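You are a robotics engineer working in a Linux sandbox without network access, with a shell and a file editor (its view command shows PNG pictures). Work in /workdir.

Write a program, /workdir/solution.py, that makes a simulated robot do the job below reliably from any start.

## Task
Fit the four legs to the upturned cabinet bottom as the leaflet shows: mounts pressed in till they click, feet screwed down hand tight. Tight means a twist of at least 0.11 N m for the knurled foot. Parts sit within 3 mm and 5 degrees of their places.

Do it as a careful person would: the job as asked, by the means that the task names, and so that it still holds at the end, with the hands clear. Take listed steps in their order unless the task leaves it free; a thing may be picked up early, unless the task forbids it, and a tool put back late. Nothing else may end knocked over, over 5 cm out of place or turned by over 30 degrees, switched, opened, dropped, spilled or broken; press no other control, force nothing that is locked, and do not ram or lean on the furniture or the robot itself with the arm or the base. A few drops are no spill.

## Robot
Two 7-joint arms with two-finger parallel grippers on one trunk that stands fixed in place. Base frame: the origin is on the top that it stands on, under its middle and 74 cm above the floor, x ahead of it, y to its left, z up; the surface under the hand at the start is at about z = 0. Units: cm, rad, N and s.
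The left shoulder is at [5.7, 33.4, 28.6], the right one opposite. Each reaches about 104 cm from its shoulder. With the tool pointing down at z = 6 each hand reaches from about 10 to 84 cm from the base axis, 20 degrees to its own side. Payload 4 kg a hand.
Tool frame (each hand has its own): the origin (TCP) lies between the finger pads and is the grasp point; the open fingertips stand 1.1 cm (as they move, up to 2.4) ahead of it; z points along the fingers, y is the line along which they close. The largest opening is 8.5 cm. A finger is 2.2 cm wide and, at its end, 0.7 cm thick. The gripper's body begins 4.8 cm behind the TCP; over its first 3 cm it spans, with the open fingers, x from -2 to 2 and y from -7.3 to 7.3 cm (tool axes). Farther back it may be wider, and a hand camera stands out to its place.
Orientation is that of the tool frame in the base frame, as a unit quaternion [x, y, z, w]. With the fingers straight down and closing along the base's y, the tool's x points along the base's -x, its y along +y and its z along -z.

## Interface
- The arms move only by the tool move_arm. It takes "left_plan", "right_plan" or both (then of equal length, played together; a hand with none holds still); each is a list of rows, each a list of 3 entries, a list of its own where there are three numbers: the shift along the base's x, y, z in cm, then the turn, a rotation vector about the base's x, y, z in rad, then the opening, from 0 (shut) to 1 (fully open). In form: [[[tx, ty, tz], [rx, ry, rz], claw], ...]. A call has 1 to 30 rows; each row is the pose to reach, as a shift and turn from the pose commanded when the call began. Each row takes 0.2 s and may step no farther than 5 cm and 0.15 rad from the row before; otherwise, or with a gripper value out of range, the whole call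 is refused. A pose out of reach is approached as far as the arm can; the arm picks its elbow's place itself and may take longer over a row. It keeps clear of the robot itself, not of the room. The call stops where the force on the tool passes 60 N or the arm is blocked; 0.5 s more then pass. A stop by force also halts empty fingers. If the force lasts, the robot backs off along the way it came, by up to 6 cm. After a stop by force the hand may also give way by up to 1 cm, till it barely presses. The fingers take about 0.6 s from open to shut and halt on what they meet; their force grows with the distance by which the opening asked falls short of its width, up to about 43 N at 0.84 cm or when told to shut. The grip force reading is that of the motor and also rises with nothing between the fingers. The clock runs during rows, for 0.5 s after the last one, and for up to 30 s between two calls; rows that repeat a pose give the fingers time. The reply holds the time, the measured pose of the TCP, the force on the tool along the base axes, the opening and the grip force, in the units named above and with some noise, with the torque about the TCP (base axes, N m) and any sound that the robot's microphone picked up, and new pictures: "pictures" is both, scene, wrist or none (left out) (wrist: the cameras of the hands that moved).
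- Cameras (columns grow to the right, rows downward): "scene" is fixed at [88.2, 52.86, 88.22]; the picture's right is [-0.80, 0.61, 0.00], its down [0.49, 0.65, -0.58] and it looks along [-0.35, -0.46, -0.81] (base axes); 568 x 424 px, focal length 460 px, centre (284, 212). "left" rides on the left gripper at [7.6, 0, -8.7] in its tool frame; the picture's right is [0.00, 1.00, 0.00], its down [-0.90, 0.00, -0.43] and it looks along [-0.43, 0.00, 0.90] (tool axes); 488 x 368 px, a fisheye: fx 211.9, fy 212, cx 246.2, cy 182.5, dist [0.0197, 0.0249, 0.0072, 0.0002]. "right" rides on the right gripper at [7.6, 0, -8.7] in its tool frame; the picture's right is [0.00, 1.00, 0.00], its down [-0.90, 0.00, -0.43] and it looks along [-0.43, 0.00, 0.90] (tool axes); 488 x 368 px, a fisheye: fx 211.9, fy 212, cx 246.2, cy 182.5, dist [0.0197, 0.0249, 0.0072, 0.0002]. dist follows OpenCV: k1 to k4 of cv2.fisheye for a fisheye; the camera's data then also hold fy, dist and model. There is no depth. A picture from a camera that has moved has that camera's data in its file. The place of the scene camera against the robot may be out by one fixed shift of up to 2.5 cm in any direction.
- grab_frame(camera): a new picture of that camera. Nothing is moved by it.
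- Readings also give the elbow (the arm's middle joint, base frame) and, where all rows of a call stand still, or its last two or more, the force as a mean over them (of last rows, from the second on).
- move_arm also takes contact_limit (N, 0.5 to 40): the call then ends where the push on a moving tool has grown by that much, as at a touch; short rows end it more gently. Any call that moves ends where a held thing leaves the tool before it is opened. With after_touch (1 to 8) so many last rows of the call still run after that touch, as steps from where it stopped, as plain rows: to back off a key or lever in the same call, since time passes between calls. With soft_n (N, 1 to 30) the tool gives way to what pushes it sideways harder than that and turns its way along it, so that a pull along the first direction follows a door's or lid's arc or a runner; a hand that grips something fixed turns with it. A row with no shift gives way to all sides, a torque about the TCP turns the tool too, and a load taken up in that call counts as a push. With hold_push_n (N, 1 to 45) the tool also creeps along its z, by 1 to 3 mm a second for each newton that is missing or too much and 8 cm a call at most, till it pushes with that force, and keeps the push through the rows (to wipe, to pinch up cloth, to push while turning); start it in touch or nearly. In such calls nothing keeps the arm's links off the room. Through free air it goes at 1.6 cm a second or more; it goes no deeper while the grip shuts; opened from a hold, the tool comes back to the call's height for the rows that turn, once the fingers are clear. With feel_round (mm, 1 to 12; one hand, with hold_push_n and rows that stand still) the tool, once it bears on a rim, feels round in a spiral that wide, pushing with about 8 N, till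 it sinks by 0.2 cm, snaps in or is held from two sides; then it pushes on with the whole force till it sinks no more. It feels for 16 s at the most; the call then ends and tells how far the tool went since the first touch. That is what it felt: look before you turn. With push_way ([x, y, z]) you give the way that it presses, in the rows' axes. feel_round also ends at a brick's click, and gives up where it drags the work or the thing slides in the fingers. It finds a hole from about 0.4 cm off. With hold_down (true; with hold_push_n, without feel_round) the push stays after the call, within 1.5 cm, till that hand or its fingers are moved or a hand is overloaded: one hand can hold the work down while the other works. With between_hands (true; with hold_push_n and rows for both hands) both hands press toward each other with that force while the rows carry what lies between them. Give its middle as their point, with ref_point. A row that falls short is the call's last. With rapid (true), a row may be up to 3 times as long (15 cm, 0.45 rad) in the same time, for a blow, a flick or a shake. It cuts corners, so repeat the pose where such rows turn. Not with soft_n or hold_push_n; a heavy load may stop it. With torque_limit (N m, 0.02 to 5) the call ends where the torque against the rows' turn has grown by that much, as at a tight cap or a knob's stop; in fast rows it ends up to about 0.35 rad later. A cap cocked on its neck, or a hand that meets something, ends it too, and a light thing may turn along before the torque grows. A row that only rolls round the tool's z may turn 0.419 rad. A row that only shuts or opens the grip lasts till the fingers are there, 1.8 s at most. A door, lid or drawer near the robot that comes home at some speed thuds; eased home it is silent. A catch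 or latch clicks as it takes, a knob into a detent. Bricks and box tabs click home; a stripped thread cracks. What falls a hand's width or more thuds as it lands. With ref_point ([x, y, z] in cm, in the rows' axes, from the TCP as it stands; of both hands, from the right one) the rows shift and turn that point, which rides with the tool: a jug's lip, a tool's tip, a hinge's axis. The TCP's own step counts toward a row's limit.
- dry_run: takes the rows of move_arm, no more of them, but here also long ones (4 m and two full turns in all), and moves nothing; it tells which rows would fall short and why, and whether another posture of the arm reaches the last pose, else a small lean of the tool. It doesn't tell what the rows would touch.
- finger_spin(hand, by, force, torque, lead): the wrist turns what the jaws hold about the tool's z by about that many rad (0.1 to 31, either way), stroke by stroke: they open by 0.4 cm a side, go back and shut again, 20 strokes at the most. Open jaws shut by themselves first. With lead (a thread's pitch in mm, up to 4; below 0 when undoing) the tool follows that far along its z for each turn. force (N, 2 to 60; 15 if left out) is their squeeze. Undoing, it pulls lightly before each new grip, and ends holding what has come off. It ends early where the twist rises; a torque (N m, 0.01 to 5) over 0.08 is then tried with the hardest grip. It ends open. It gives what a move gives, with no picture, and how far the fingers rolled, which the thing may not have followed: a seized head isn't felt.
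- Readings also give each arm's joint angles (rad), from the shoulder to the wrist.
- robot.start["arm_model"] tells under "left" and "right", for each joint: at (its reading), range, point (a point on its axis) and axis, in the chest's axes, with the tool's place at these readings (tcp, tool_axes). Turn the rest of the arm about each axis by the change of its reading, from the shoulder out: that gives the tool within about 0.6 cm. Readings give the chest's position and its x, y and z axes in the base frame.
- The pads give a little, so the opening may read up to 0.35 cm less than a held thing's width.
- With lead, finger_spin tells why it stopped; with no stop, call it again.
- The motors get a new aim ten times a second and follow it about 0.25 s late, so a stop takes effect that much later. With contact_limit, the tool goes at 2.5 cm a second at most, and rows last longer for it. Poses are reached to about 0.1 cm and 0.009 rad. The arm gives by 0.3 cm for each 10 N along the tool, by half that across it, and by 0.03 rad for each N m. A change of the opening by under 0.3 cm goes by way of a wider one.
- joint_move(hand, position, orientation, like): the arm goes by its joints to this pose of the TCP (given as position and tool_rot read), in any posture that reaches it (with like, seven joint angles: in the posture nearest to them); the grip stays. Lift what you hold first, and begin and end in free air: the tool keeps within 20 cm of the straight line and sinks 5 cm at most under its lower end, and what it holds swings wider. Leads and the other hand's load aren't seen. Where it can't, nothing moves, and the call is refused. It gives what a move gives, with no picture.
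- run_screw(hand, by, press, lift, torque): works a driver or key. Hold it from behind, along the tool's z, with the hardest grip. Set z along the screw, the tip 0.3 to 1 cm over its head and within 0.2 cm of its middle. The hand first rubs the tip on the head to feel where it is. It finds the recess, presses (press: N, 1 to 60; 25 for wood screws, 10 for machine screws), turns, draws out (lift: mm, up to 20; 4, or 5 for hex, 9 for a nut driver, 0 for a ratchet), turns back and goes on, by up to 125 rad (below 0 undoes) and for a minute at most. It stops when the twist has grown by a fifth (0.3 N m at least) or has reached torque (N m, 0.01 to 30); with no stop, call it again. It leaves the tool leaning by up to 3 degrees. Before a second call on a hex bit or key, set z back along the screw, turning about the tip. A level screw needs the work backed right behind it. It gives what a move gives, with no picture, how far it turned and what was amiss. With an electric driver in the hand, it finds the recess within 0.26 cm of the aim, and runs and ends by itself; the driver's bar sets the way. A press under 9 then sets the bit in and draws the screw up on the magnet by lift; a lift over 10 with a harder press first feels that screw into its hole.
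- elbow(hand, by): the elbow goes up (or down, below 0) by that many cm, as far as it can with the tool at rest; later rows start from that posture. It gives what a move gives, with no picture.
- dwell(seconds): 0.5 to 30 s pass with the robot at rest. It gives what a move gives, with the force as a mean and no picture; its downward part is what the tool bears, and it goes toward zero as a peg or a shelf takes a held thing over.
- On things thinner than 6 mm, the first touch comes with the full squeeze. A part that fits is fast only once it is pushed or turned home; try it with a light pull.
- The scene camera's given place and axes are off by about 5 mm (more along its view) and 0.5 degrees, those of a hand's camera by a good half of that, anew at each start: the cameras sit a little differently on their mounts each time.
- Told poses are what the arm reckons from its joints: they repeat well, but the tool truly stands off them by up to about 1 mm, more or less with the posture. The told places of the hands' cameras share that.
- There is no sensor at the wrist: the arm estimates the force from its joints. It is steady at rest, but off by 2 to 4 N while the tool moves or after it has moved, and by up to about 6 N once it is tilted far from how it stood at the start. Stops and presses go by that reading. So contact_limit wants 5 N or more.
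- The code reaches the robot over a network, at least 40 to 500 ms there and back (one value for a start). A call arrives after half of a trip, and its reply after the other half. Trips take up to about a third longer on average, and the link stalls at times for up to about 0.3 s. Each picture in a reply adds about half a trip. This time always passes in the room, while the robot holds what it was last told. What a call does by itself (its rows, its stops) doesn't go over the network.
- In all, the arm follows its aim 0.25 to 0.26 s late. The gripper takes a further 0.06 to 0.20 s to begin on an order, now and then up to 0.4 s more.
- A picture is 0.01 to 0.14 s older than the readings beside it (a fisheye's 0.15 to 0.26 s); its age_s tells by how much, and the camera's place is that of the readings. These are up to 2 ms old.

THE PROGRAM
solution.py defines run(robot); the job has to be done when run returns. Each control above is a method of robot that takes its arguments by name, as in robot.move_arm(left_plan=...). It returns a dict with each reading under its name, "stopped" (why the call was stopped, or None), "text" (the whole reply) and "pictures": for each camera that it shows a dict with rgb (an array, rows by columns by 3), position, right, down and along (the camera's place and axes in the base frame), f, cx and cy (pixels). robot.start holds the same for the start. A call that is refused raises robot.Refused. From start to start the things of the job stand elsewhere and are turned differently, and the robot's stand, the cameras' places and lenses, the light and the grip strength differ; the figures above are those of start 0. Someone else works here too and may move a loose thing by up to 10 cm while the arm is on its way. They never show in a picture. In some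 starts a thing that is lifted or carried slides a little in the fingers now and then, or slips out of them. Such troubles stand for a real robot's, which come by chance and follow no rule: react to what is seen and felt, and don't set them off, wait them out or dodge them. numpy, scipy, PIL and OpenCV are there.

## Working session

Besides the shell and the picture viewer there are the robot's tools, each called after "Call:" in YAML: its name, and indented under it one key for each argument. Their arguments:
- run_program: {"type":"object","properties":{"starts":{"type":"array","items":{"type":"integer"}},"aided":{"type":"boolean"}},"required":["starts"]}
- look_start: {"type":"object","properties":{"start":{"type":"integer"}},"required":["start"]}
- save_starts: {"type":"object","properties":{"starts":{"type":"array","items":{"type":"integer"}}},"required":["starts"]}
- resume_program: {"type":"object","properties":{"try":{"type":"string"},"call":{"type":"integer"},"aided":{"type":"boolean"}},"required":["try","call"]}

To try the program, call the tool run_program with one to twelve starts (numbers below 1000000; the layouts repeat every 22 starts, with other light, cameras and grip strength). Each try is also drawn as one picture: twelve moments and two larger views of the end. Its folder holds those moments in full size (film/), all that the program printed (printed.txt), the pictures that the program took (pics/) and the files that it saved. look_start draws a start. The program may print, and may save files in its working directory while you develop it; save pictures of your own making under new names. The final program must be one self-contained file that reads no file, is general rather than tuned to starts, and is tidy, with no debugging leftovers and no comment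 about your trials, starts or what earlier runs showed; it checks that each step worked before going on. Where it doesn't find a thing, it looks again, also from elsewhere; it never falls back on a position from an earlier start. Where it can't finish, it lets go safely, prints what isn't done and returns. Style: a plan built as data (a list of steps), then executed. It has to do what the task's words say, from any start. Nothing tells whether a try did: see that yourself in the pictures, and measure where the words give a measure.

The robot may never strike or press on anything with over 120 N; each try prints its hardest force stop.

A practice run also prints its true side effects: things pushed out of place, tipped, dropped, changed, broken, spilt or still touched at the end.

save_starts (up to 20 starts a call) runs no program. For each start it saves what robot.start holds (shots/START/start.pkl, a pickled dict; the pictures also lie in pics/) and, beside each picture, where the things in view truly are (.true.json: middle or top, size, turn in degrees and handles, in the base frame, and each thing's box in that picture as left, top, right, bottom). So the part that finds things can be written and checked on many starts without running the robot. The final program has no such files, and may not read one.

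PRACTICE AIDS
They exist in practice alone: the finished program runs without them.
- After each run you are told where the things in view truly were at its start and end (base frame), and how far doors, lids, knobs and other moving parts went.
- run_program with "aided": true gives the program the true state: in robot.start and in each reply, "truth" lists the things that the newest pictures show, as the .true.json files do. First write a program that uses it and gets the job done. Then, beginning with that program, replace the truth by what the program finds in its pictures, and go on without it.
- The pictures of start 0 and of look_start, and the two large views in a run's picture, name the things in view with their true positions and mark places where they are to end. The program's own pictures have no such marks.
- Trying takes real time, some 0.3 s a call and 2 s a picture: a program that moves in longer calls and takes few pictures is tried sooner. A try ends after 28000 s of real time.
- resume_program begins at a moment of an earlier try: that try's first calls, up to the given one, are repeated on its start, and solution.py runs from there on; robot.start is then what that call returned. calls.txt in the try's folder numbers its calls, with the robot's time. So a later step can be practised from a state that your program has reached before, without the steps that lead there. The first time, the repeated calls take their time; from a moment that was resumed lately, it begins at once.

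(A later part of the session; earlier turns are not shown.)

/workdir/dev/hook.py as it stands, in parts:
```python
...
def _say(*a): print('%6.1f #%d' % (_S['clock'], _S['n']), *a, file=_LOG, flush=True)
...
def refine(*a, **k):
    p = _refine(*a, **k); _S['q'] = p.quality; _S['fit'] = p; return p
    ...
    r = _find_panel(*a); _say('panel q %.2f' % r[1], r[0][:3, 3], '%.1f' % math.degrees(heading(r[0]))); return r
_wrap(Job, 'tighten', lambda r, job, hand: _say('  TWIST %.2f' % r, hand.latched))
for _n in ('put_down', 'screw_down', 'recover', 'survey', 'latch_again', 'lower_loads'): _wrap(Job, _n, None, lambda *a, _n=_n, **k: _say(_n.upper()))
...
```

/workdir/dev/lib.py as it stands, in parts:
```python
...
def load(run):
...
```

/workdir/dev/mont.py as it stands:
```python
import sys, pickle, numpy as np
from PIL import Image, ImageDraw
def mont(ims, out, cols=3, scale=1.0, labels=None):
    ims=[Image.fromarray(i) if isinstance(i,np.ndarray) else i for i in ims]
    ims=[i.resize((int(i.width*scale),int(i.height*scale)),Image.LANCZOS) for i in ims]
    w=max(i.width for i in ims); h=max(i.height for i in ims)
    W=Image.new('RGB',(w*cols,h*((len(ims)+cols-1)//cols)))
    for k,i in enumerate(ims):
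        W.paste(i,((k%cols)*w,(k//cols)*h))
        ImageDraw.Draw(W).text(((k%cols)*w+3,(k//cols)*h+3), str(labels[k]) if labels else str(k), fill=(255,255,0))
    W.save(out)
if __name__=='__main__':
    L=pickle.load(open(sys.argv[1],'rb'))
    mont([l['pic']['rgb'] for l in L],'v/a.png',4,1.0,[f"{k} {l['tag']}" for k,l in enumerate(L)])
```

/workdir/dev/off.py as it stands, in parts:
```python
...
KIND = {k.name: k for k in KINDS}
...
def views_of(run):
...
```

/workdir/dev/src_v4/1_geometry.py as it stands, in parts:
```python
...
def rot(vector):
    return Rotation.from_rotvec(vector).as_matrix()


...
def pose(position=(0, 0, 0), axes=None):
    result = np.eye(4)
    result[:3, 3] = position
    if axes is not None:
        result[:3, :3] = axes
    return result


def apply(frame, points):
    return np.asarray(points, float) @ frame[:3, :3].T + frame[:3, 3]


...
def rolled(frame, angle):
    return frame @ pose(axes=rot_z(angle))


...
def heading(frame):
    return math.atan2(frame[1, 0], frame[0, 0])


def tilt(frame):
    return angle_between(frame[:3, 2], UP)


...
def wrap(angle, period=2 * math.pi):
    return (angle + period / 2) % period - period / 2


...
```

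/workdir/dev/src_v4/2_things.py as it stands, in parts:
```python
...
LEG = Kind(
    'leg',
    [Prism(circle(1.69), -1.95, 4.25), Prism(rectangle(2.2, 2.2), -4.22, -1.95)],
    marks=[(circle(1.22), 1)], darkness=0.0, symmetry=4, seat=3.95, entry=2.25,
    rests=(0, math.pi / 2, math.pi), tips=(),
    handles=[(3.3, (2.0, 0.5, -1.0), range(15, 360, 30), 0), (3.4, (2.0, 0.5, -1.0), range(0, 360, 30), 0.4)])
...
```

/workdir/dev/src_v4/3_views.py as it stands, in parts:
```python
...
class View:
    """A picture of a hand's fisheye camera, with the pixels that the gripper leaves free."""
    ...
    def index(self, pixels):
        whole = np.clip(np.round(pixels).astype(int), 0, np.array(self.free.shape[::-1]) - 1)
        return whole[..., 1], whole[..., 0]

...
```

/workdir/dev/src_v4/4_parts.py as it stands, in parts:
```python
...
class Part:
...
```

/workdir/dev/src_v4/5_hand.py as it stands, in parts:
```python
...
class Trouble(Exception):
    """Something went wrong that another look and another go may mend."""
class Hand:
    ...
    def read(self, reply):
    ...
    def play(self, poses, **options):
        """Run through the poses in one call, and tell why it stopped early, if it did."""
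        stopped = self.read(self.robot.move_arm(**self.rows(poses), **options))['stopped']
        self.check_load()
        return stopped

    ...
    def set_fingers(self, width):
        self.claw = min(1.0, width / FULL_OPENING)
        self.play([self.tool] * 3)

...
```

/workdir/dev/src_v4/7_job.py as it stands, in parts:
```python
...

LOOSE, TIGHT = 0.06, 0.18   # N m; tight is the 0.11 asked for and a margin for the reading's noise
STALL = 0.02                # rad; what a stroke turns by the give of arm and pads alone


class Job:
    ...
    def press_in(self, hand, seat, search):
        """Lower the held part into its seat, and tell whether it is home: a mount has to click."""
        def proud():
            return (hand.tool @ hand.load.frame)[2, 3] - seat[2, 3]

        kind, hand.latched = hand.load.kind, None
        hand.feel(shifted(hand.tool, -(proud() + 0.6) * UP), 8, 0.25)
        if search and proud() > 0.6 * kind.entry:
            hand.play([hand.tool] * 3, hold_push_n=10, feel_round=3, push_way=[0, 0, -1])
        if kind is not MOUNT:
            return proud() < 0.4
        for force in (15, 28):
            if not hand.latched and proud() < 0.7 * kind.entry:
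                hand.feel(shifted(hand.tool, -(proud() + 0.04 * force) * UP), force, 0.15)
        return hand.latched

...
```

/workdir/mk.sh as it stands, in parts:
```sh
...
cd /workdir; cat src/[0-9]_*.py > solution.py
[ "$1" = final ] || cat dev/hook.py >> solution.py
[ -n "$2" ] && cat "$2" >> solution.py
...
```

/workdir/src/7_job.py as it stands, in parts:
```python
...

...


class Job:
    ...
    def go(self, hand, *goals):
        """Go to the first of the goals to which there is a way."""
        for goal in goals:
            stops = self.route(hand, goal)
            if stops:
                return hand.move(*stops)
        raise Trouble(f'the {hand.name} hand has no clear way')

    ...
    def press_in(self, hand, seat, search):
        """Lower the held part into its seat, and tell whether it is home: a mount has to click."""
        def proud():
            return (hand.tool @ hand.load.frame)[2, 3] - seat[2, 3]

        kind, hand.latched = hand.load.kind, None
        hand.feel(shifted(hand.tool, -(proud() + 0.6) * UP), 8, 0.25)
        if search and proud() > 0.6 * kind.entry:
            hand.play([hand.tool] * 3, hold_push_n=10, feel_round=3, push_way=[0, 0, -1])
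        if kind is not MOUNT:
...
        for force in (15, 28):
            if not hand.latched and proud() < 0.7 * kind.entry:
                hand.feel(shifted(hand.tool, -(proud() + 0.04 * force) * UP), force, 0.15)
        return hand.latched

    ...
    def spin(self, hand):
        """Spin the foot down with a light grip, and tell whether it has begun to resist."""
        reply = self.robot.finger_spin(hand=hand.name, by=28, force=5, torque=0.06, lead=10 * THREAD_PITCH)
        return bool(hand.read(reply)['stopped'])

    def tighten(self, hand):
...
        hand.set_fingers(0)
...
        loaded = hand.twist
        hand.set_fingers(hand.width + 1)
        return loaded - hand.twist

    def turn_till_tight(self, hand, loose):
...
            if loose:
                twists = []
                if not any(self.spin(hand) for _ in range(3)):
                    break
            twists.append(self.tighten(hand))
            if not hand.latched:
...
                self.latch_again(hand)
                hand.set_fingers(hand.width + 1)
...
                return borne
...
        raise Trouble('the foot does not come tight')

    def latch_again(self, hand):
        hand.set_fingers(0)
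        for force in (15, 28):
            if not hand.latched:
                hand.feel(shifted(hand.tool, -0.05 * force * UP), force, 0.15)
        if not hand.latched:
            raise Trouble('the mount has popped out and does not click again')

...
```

Call:
resume_program:
  try: "runs/020_start6"
  call: 283
  aided: true

```text
start 6: the program ran to its end; ended at 799 s after 161 calls; force stops 0; side effects: none; picture: runs/027_start6/film.png
truly, at the start (base frame, cm): cabinet leg middle [69.4, 39.5, 5.2], turned -18.0 degrees; cabinet leg middle [69.0, 28.5, 5.2], turned 70.0 degrees; cabinet leg middle [39.5, 44.7, 5.2], turned -132.0 degrees; cabinet leg middle [52.9, 42.8, 5.2], turned 76.0 degrees; leg mount middle [71.5, -21.0, 2.4], turned 69.0 degrees; leg mount middle [68.0, -36.5, 2.8], turned 57.0 degrees; leg mount middle [56.4, -22.3, 3.1], turned 85.0 degrees; leg mount middle [50.9, -31.5, 3.1], turned 180.0 degrees; knurled foot middle [32.2, -26.1, 2.0], turned -99.0 degrees; knurled foot middle [37.5, -37.8, 2.9], turned 177.0 degrees; knurled foot middle [48.4, 30.8, 3.0], turned -161.0 degrees; knurled foot middle [34.9, 28.8, 1.9], turned -176.0 degrees; cabinet bottom panel middle [53.0, 3.0, 1.8], turned 90.0 degrees; leg job board middle [53.5, 3.0, 1.9], turned 90.0 degrees; leg leaflet middle [20.8, 1.3, 13.3], turned 85.0 degrees
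truly, at the end (base frame, cm): cabinet leg middle [62.2, 14.2, 7.5], turned -90.0 degrees; cabinet leg middle [62.2, -8.2, 7.5], turned 87.0 degrees; cabinet leg middle [43.8, 14.2, 7.5], turned -180.0 degrees; cabinet leg middle [43.8, -8.2, 7.5], turned 0.0 degrees; leg mount middle [62.2, 14.2, 3.5], turned 90.0 degrees; leg mount middle [43.8, 14.2, 3.5], turned 90.0 degrees; leg mount middle [62.2, -8.2, 3.5], turned 90.0 degrees; leg mount middle [43.8, -8.2, 3.5], turned 90.0 degrees; knurled foot middle [62.2, -8.2, 11.1], turned -71.0 degrees; knurled foot middle [37.5, -37.8, 2.9], turned 177.0 degrees; knurled foot middle [48.4, 30.8, 3.0], turned -161.0 degrees; knurled foot middle [34.9, 28.8, 1.9], turned -176.0 degrees; cabinet bottom panel middle [53.0, 3.0, 1.8], turned 90.0 degrees; leg job board middle [53.5, 3.0, 1.9], turned 90.0 degrees; leg leaflet middle [20.8, 1.3, 13.3], turned 85.0 degrees
open ([-59.0, 90.0, 90.0], 3.5)
0 False 0.032 -0.08 None ([-61.0, 88.0, 90.0], 3.5) 559.1
1 False 0.028 0.09 None ([-62.0, 87.0, 90.0], 3.5) 565.3
2 False 0.023 0.03 None ([-62.0, 87.0, 90.0], 3.5) 571.4
3 False 0.027 0.23 None ([-63.0, 87.0, 90.0], 3.5) 577.4
4 False 0.030 0.18 None ([-64.0, 87.0, 90.0], 3.5) 583.3
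5 False 0.026 0.13 None ([-64.0, 87.0, 90.0], 3.5) 589.4
6 False 0.021 0.18 None ([-65.0, 87.0, 90.0], 3.5) 595.8
7 False 0.028 0.18 None ([-65.0, 87.0, 90.0], 3.5) 601.7
8 False 0.021 0.07 None ([-65.0, 87.0, 90.0], 3.5) 607.6
9 False 0.025 0.26 None ([-66.0, 87.0, 90.0], 3.5) 614.2
10 False 0.028 0.21 None ([-67.0, 87.0, 90.0], 3.5) 620.6
11 False 0.028 0.18 None ([-67.0, 87.0, 90.0], 3.5) 626.7
12 False 0.027 0.18 None ([-68.0, 87.0, 90.0], 3.5) 632.9
13 False 0.035 0.39 None ([-69.0, 87.0, 90.0], 3.5) 638.8
14 False 0.024 0.22 None ([-69.0, 87.0, 90.0], 3.5) 644.9
15 False 0.026 0.22 None ([-70.0, 87.0, 90.0], 3.5) 651.0
16 False 0.026 0.19 None ([-71.0, 87.0, 90.0], 3.5) 657.2
17 False 0.024 0.01 None ([-71.0, 87.0, 90.0], 3.5) 663.1
18 False 0.024 0.30 None ([-71.0, 87.0, 90.0], 3.5) 669.2
19 False 0.023 0.44 None ([-71.0, 87.0, 90.0], 3.5) 675.4
20 False 0.024 0.30 None ([-71.0, 87.0, 90.0], 3.5) 681.3
21 False 0.024 0.24 None ([-71.0, 87.0, 90.0], 3.5) 687.2
22 False 0.026 0.18 None ([-71.0, 87.0, 90.0], 3.5) 693.4
23 False 0.017 0.19 None ([-71.0, 87.0, 90.0], 3.5) 699.7
24 False 0.022 0.23 None ([-71.0, 87.0, 90.0], 3.5) 706.3
25 False 0.026 0.42 None ([-71.0, 87.0, 90.0], 3.5) 712.4
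26 False 0.023 0.27 None ([-71.0, 87.0, 90.0], 3.5) 718.5
27 False 0.021 0.18 None ([-71.0, 87.0, 90.0], 3.5) 724.9
28 False 0.025 0.13 None ([-71.0, 87.0, 90.0], 3.5) 731.0
29 False 0.024 0.25 None ([-71.0, 87.0, 90.0], 3.5) 737.3
30 False 0.029 0.18 None ([-71.0, 87.0, 90.0], 3.5) 743.5
31 False 0.022 0.23 None ([-71.0, 87.0, 90.0], 3.5) 749.4
32 False 0.026 0.49 None ([-71.0, 87.0, 90.0], 3.5) 756.0
33 False 0.024 0.44 None ([-71.0, 87.0, 90.0], 3.5) 762.1
34 False 0.026 0.34 None ([-71.0, 87.0, 90.0], 3.5) 768.1
35 False 0.026 0.42 None ([-71.0, 87.0, 90.0], 3.5) 774.8
36 False 0.022 0.18 None ([-71.0, 87.0, 90.0], 3.5) 780.9
37 False 0.026 0.20 None ([-71.0, 87.0, 90.0], 3.5) 787.0
38 False 0.023 0.26 None ([-71.0, 87.0, 90.0], 3.5) 793.1
39 False 0.021 0.20 None ([-71.0, 87.0, 90.0], 3.5) 799.2
```

```bash
cd /workdir && diff -r src dev/src_v4 && python - <<'E'
def sub(path, old, new):
    s = open(path).read()
    assert s.count(old) == 1, (path, old, s.count(old))
    open(path, 'w').write(s.replace(old, new))

J = 'src/7_job.py'
sub(J, '''LOOSE, TIGHT = 0.06, 0.18   # N m; tight is the 0.11 asked for and a margin for the reading's noise
STALL = 0.02                # rad; what a stroke turns by the give of arm and pads alone
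''', '''LOOSE, TIGHT, FIRM = 0.06, 0.15, 0.25   # N m; tight is the 0.11 asked for and a margin for the reading's noise
STROKE = 0.033                          # rad; so short that arm and pads give way before the mount unlatches
STROKES = 20                            # enough to take a foot from where it begins to resist to the thread's end
''')
s = open(J).read()
a, b = s.index('    def tighten(self, hand):'), s.index('    def latch_again(self, hand):')
s = s[:a] + '''    def tighten(self, hand):
        """Turn the foot on by one stroke, and give the twist that it bore: the reading's drop at letting go."""
        hand.set_fingers(0)
        hand.play([rolled(hand.tool, STROKE * min(1, row / 6)) for row in range(1, 10)])
        loaded = hand.twist
        hand.set_fingers(hand.width + 1)
        return loaded - hand.twist

    def turn_till_tight(self, hand, loose):
        """Turn the foot till it is tight, and give the mean twist that it bore in the last strokes."""
        twists, popped, hand.latched = [], False, True
        for _ in range(3 * STROKES):
            if loose:
                twists = []
                if not any(self.spin(hand) for _ in range(3)):
                    break
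            twists.append(self.tighten(hand))
            if not hand.latched:
                popped = True
                self.latch_again(hand)
                hand.set_fingers(hand.width + 1)
            borne, enough = np.mean(twists[-8:]), len(twists) >= 8
            if enough and borne >= (TIGHT if popped or len(twists) >= STROKES else FIRM):
                return borne
            loose = enough and borne < LOOSE
        raise Trouble('the foot does not come tight')

''' + s[b:]
open(J, 'w').write(s)

sub(J, "            return proud() < 0.4\n", "            return proud() < 0.3 * (1 + kind.entry)\n")
sub('dev/hook.py', "_say('  TWIST %.2f' % r[1], '%.3f' % r[0], hand.latched)", "_say('  TWIST %.2f' % r, hand.latched)")
E
grep -h "PRESSED foot" runs/02[04]_*/log.txt | awk '{print $8}' | sort -n | uniq -c | tr '\n' ';'; echo; grep -h -E "(PRESSED|MISSED) leg" runs/02[04]_*/log.txt | awk '{print $8}' | sort -n | tr '\n' ' '; echo;  grep -h -E "MISSED foot" runs/0*/log.txt; sed -n '/552.9 #287/,$p' runs/024_start229/log.txt | cut -c1-200 | head -30
```

```text
      1 -0.06;      2 -0.03;      1 -0.02;      1 -0.00;      3 0.01;      2 0.06;      4 0.07;      2 0.08;      1 0.09;      4 0.10;      1 0.11;      2 0.12;      6 0.13;      7 0.14;      7 0.15;      6 0.16;      4 0.17;      4 0.18;      5 0.19;      2 0.20;      2 0.21;      2 0.22;      3 0.23;      1 0.25;      1 0.26;      1 0.29;      1 0.32;      1 0.33;
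-0.12 -0.08 -0.07 -0.07 -0.06 -0.06 -0.06 -0.06 -0.05 -0.05 -0.05 -0.04 -0.03 -0.01 -0.01 -0.01 0.00 0.00 0.01 0.01 0.01 0.01 0.02 0.02 0.02 0.04 0.04 0.04 0.04 0.04 0.05 0.05 0.05 0.05 0.05 0.05 0.06 0.06 0.06 0.07 0.07 0.07 0.07 0.07 0.07 0.08 0.08 0.08 0.09 0.09 0.09 0.09 0.09 0.10 0.10 0.10 0.10 0.10 0.10 0.10 0.11 0.11 0.11 0.11 0.11 0.11 0.11 0.11 0.12 0.12 0.12 0.12 0.12 0.12 0.12 0.13 0.13 0.13 0.13 0.13 0.14 0.15 0.16 0.20 0.26 0.39 0.39 0.48 0.51 0.54 1.65 1.66 1.74 1.76 1.79 1.84 1.84 1.85 1.87 1.87 1.87 1.88 1.94 2.01 2.08 2.37 2.57 
 552.9 #287   MISSED foot search False proud 0.42 None
 552.9 #287      move_arm {'contact_limit': 8} [62.23, -13.11, 15.41] F [-0.7, 1.8, 1.1] Mz 0.26 op 5.25 ["stopped in row 8 (right hand): the force on the tool changed by as much as was asked; the com
 552.9 #287   MISSED foot search False proud 0.42 None
 556.7 #289   v59 load moved 0.04 [-0.  0.  1.] op 5.25 q 0.88 foot [ 56.54 -16.45  16.44] yaw 152.6 tilt 0.5 | err [0.04 0.05 0.24] yaw 0.0 tilt -0.5
 556.7 #289 TROUBLE the leg is not where it was q 0.18 v59
 556.7 #289 RECOVER
 560.6 #291      move_arm {'contact_limit': 20} [56.52, -16.45, 21.93] F [0.6, 0.7, -2.0] Mz -0.13 op 5.25 []
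 560.6 #291 PUT_DOWN
 563.8 #293 TROUBLE the right arm fell short q 0.18 v59
 563.8 #293 RECOVER
 567.4 #295      move_arm {'contact_limit': 20} [53.06, 6.17, 13.95] F [0.9, 0.9, -2.5] Mz -0.1 op 5.19 []
 567.4 #295 PUT_DOWN
 569.4 #297 TROUBLE the right arm fell short q 0.18 v59
 569.4 #297 RECOVER
 573.0 #299      move_arm {'contact_limit': 20} [53.02, 6.13, 13.95] F [0.6, 1.5, -2.2] Mz 0.04 op 5.19 []
 573.0 #299 PUT_DOWN
 575.0 #301 TROUBLE the right arm fell short q 0.18 v59
 575.0 #301 RECOVER
 578.6 #303      move_arm {'contact_limit': 20} [52.97, 6.07, 13.88] F [-0.4, 0.8, -2.8] Mz 0.01 op 5.19 []
 578.6 #303 PUT_DOWN
 580.5 #305 TROUBLE the right arm fell short q 0.18 v59
 580.5 #305 RECOVER
 584.4 #307      move_arm {'contact_limit': 20} [53.1, 6.14, 14.06] F [-1.5, 1.5, -2.1] Mz -0.06 op 5.19 []
 584.4 #307 PUT_DOWN
 586.3 #309 TROUBLE the right arm fell short q 0.18 v59
 586.3 #309 RECOVER
 589.9 #311      move_arm {'contact_limit': 20} [52.93, 6.09, 13.93] F [0.0, 1.4, -0.8] Mz -0.04 op 5.19 []
 589.9 #311 PUT_DOWN
 591.9 #313 TROUBLE the right arm fell short q 0.18 v59
 595.7 #315      move_arm {'contact_limit': 20} [53.05, 6.13, 13.96] F [-1.0, 1.0, -1.0] Mz 0.02 op 5.19 []
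 595.7 #315 PUT_DOWN
```

```bash
cd /workdir && cat > dev/t14.py <<'E'
exec(open('/workdir/dev/off.py').read())
V = views_of('runs/024_start232')
nominal = V[44].log['load'][1]
for i in (44, 45, 46):
    v = V[i]; others = [Part(KIND[k], f) for k, f in v.log['parts']]
    T = min([t for t in v.log['truth'] if t['name'] == 'cabinet leg'], key=lambda t: np.linalg.norm(v.tool[:3, 3] - t['centre']))
    print(i, T, apply(np.linalg.inv(v.tool), T['centre']), nominal[:3, 3])
    res = []
    for x in (-0.7, 0, 0.7):
        for z in (-0.5, 0.25, 1.0, 1.75, 2.5):
            for sw in (-0.3, 0, 0.3):
                f = refine(LEG, v.tool @ pose([x, 0, z], rot([0, sw, 0])) @ nominal, [v], others=others)
                res.append((f.evidence, f.quality, x, z, sw, (np.linalg.inv(v.tool) @ f.frame)[:3, 3], math.degrees(tilt(f.frame)), math.degrees(heading(f.frame))))
    for r in sorted(res, key=lambda r: -r[0])[:7]: print('   %.1f %.2f' % r[:2], r[2:5], r[5], '%.1f %.1f' % r[6:])
E
time python dev/t14.py
```

```text
44 {'name': 'cabinet leg', 'centre': [50.7, -4.7, 11.3], 'size': [3.4, 3.4, 8.5], 'yaw': 89.0, 'tilt': 1, 'foot_top_z': [7.0, 15.6]} [-0.96  0.02  4.63] [-0.55 -0.    3.28]
   13.9 0.74 (-0.7, 1.0, -0.3) [-2.15  0.08  4.53] 14.4 12.7
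   12.1 0.69 (0, 1.0, 0.3) [-0.95 -0.03  4.55] 0.7 4.7
   12.0 0.69 (0, 1.0, 0) [-0.95 -0.03  4.54] 0.7 0.6
   11.9 0.69 (0.7, 0.25, 0) [-0.94 -0.03  4.52] 0.7 0.5
   11.9 0.69 (-0.7, 1.0, 0) [-0.96 -0.03  4.55] 0.7 0.8
   11.9 0.69 (-0.7, 1.75, 0) [-0.96 -0.03  4.56] 0.7 0.8
   11.8 0.69 (-0.7, 2.5, 0) [-0.97 -0.03  4.57] 0.7 0.6
45 {'name': 'cabinet leg', 'centre': [57.5, -13.6, 11.3], 'size': [3.4, 3.4, 8.5], 'yaw': 90.0, 'tilt': 0, 'foot_top_z': [7.0, 15.5]} [-0.92  0.09  4.59] [-0.55 -0.    3.28]
   13.6 0.68 (0, 0.25, -0.3) [-1.81 -0.34  4.77] 9.5 -17.0
   13.2 0.70 (-0.7, 1.75, -0.3) [-1.49 -0.14  4.6 ] 6.5 9.0
   12.7 0.68 (-0.7, 2.5, 0.3) [-0.97 -0.01  4.54] 0.8 20.9
   12.7 0.68 (-0.7, 1.0, -0.3) [-1.56 -0.14  4.6 ] 7.3 9.9
   12.6 0.66 (-0.7, 1.75, 0.3) [-0.98  0.    4.54] 0.8 21.6
   12.5 0.67 (0, 1.0, -0.3) [-0.97  0.01  4.52] 0.9 13.6
   12.3 0.66 (0.7, 0.25, 0) [-0.96  0.02  4.51] 1.0 14.4
46 {'name': 'cabinet leg', 'centre': [57.3, -13.3, 11.0], 'size': [3.4, 3.4, 8.5], 'yaw': 90.0, 'tilt': 3, 'foot_top_z': [6.7, 15.4]} [-1.35  0.04  4.78] [-0.55 -0.    3.28]
   17.2 0.76 (-0.7, 1.0, -0.3) [-2.31  0.03  4.53] 15.3 3.7
   16.6 0.75 (0, 0.25, -0.3) [-2.15  0.05  4.54] 13.5 -2.0
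   14.4 0.71 (-0.7, 1.75, -0.3) [-2.11  0.03  4.61] 12.4 5.2
   12.8 0.68 (0, 1.0, 0) [-1.4  -0.02  4.53] 5.1 12.6
   12.7 0.66 (-0.7, 2.5, 0.3) [-1.43 -0.01  4.57] 5.1 24.6
   12.2 0.66 (-0.7, 1.75, 0) [-1.42 -0.    4.54] 5.2 14.8
   12.1 0.66 (0, 1.0, 0.3) [-1.4  -0.02  4.53] 5.0 14.1
real	0m4.434s
user	0m3.747s
sys	0m0.593s
```

```bash
cd /workdir && for d in runs/02[04]_*; do grep -E "load moved.* leg|base .* mount|(MISSED|PRESSED) leg|picked" $d/log.txt | grep -B2 "MISSED leg" | sed 's/ \+/ /g' | awk '/load/{sub(/.*op [0-9.]+/,""); l=$0} /base/{sub(/.*\| /,""); b=$0} /MISSED/{print "'${d#runs/}'", $6, $8, "|", l, "| base", b}' | sed 's/leg \[[^]]*\] yaw [-0-9.]*//'; done
```

```text
020_start1 False 1.84 |  q 0.67  tilt 0.7 | err [-0.17 0.09 -0.06] yaw -2.1 tilt -0.3 | base err [-0.1 0. -0.05] yaw 0.1 tilt 0.0
020_start4 False 1.65 |  q 0.58  tilt 0.2 | err [-0.17 -0.02 0.02] yaw -0.3 tilt 0.2 | base err [-0.16 -0.03 0.09] yaw 0.1 tilt 0.0
020_start4 True 1.88 |  q 0.58  tilt 1.1 | err [-0.24 0.08 0.03] yaw 15.9 tilt 1.1 | base err [-0.13 -0.05 0.1 ] yaw 0.0 tilt 0.0
020_start6 False 2.37 |  q 0.73  tilt 0.7 | err [-0.12 0.11 0.11] yaw -0.4 tilt 0.7 | base err [-0.04 0.06 -0.03] yaw -0.2 tilt 0.0
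024_start22 False 1.74 |  q 0.62  tilt 0.3 | err [-0.02 0.04 -0.12] yaw -0.6 tilt 0.3 | base err [ 0.02 0.02 -0.07] yaw -0.5 tilt 0.0
024_start229 False 1.87 |  q 0.55  tilt 1.6 | err [-0.13 0.14 -0.13] yaw 1.2 tilt 0.6 | base err [-0. 0.1 -0.13] yaw 0.2 tilt 0.0
024_start229 True 2.08 |  q 0.58  tilt 2.1 | err [-0.2 0.17 -0.26] yaw -38.9 tilt 1.1 | base err [-0.01 0.13 -0.13] yaw 0.2 tilt 0.0
024_start229 False 1.76 |  q 0.07  tilt 1.0 | err [-0.12 0.15 -0.17] yaw -1.6 tilt 0.0 | base err [-0. 0.1 -0.13] yaw -0.2 tilt 0.0
024_start232 False 1.87 |  q 0.72  tilt 14.4 | err [-0.78 0.97 -0.35] yaw -40.6 tilt 14.4 | base err [0.03 0.1 0.02] yaw -0.1 tilt 0.0
024_start232 True 1.87 |  q 0.76  tilt 15.5 | err [-0.67 0.76 -0.03] yaw 35.2 tilt 12.5 | base err [0.03 0.08 0.02] yaw -0.1 tilt 0.0
024_start232 True 2.01 |  q 0.75  tilt 14.5 | err [-0.62 0.62 -0.02] yaw -21.2 tilt 10.5 | base err [0.04 0.11 0.02] yaw -0.1 tilt 0.0
024_start232 True 1.94 |  q 0.79  tilt 16.8 | err [-0.43 0.47 -0.01] yaw -22.2 tilt 6.8 | base err [0.04 0.11 0.02] yaw -0.2 tilt 0.0
024_start232 False 1.79 |  q 0.55  tilt 1.5 | err [ 0.03 0.01 -0.06] yaw 5.1 tilt 0.5 | base err [0. 0.02 0.02] yaw 0.0 tilt 0.0
024_start232 False 1.84 |  q 0.65  tilt 0.8 | err [0.04 0.14 0.09] yaw -1.6 tilt 0.8 | base err [0.07 0.1 0.02] yaw -0.3 tilt 0.0
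024_start233 False 2.57 |  q 0.66  tilt 0.7 | err [ 0.1 -0.01 0.38] yaw -3.8 tilt 0.7 | base err [ 0.07 0.02 -0.1 ] yaw -0.2 tilt 0.0
024_start233 True 0.54 |  q 0.71  tilt 1.1 | err [ 0.13 -0.03 0.45] yaw -4.7 tilt -0.9 | base err [ 0.07 0.01 -0.1 ] yaw -0.2 tilt 0.0
024_start233 True 0.48 |  q 0.68  tilt 1.6 | err [0.11 0.07 0.41] yaw -1.7 tilt -0.4 | base err [ 0.07 0.03 -0.1 ] yaw -0.1 tilt 0.0
024_start233 True 0.51 |  q 0.67  tilt 1.8 | err [ 0.09 -0.02 0.38] yaw -2.4 tilt -0.2 | base err [ 0.06 0.01 -0.1 ] yaw -0.2 tilt 0.0
024_start239 False 1.85 |  q 0.65  tilt 1.2 | err [-0.12 0.08 -0.06] yaw -2.9 tilt 0.2 | base err [-0.07 0.07 -0.08] yaw 0.0 tilt 0.0
024_start240 False 1.66 |  q 0.73  tilt 0.3 | err [-0.05 -0.03 -0.27] yaw -1.1 tilt 0.3 | base err [-0.08 -0.02 -0.19] yaw -0.4 tilt 0.0
```

```bash
cd /workdir && cat > dev/t15.py <<'E'
exec(open('/workdir/dev/off.py').read())
rows = []
for run in sorted(glob.glob('runs/024_*')) + sorted(glob.glob('runs/020_*')):
    L = pickle.load(open(run + '/views.pkl', 'rb'))
    last = {l['hand']: l['mounting'] for l in L}
    for i, l in enumerate(L):
        if not l['load'] or l['load'][0] != 'leg': continue
        pic = dict(l['pic']); pic['rgb'] = cv2.imdecode(pic['rgb'], -1)
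        v = View(pic, l['tool'], round(l['width'], 1), last[l['hand']])
        others = [Part(KIND[k], f) for k, f in l['parts']]
        T = [t for t in l['truth'] if t['name'] == 'cabinet leg']
        if not T: continue
        T = min(T, key=lambda t: np.linalg.norm(v.tool[:3, 3] - t['centre']))
        if T['tilt'] > 6 or np.linalg.norm(v.tool[:3, 3] - T['centre']) > 8: continue
        slack = (0.3, 0.3, 0.3, 0.1, 0.1, 0.3)
        start = v.tool @ l['load'][1]
        e0 = math.degrees(wrap(heading(start) - math.radians(T['yaw']), math.pi / 2))
        start = pose(T['centre'], start[:3, :3])
        fit = refine(LEG, start, [v], others=others, slack=slack)
        fits = [refine(LEG, rolled(fit.frame, t), [v], (4, 3, 2, 2, 2), others, slack=slack) for t in np.radians([0, 22, 45, 67])]
        errs = [math.degrees(wrap(heading(f.frame) - math.radians(T['yaw']), math.pi / 2)) for f in fits]
        q = [f.quality for f in fits]
        pitch = math.degrees(math.asin(-(np.linalg.inv(v.tool) @ fit.frame)[0, 2]))
        rows.append((run[5:], i, pitch, e0, errs, q))
        if abs(errs[int(np.argmax(q))]) > 4 or abs(errs[0]) > 4 or abs(e0) > 5: print(run[5:], i, 'pitch %.0f start err %.0f' % (pitch, e0), np.round(errs), np.round(q, 2))
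pickle.dump(rows, open('/tmp/rows.pkl', 'wb'))
import collections
print(len(rows), collections.Counter(round(r[2] / 8) * 8 for r in rows))
for p in (-16, -8, 0, 8, 16):
    R = [r for r in rows if abs(r[2] - p) < 4]
    gaps = [max([q for e, q in zip(r[4], r[5]) if abs(e) < 4] or [0]) - max([q for e, q in zip(r[4], r[5]) if abs(e) > 6] or [0]) for r in R]
    if R: print(p, len(R), np.percentile(gaps, [5, 25, 50]).round(3), 'rms first', np.sqrt(np.mean([r[4][0] ** 2 for r in R])).round(1), 'rms start', np.sqrt(np.mean([r[3] ** 2 for r in R])).round(1))
E
time python dev/t15.py
```

```text
024_start225 38 pitch -16 start err 1 [  4.  35.  44. -18.] [0.65 0.63 0.63 0.64]
024_start229 40 pitch -9 start err 1 [ -1.  26. -38. -14.] [0.57 0.55 0.58 0.54]
024_start229 41 pitch -9 start err -38 [-23.  -3.  11.  34.] [0.53 0.56 0.53 0.54]
024_start232 44 pitch -16 start err 1 [  2.  25. -42. -15.] [0.69 0.69 0.72 0.68]
024_start232 45 pitch -30 start err -37 [-41. -23.   2.  25.] [0.16 0.14 0.14 0.15]
024_start232 46 pitch -32 start err -41 [-21.  -9.   4.  31.] [0.31 0.32 0.31 0.31]
024_start232 47 pitch -33 start err 35 [ 18.  44. -14.  -0.] [0.31 0.33 0.31 0.31]
024_start232 49 pitch -33 start err -22 [-27.  -6.  13.  28.] [0.25 0.27 0.31 0.28]
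024_start232 69 pitch -1 start err 4 [  5.  23. -34.  -3.] [0.56 0.51 0.47 0.54]
024_start232 70 pitch -1 start err 5 [  4.   9. -37.  -3.] [0.54 0.54 0.45 0.54]
024_start232 74 pitch -1 start err 1 [ -2.   5. -37.  -6.] [0.65 0.66 0.52 0.65]
024_start232 78 pitch -0 start err -2 [-1.  1. 36. -4.] [0.63 0.62 0.58 0.63]
024_start233 43 pitch -17 start err -2 [ -4.  15. -44. -27.] [0.67 0.67 0.65 0.65]
024_start233 44 pitch -15 start err -4 [ -5.  13.  37. -19.] [0.71 0.68 0.66 0.65]
024_start239 39 pitch -9 start err -1 [-3. 27. 45. -7.] [0.65 0.6  0.59 0.65]
020_start1 48 pitch -0 start err 7 [-0.  2. 44. -4.] [0.48 0.46 0.4  0.48]
020_start1 53 pitch -1 start err -6 [  3.   6. -44.  -2.] [0.55 0.53 0.44 0.53]
020_start112 56 pitch -9 start err -0 [ -2.   8.  44. -15.] [0.51 0.54 0.5  0.48]
020_start112 98 pitch -0 start err -6 [ -1.  -0. -41.  -2.] [0.7  0.7  0.56 0.7 ]
020_start4 59 pitch -8 start err -0 [-2. 16. 35. -5.] [0.57 0.58 0.51 0.57]
020_start4 60 pitch -6 start err 15 [ -2.   1. -41.  -9.] [0.6  0.59 0.53 0.57]
020_start5009 38 pitch -8 start err 1 [ -0.  15. -44.  -4.] [0.71 0.62 0.62 0.71]
202 Counter({0: 143, -8: 34, -16: 13, 8: 5, -32: 4, 64: 1, 32: 1, -72: 1})
-16 13 [-0.68 -0.03  0.01] rms first 2.9 rms start 2.2
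-8 34 [-0.01  0.02  0.05] rms first 4.1 rms start 7.2
0 143 [0.04 0.1  0.14] rms first 1.1 rms start 1.7
8 5 [0.16 0.17 0.19] rms first 0.5 rms start 1.5
real	0m13.981s
user	0m13.364s
sys	0m0.661s
```

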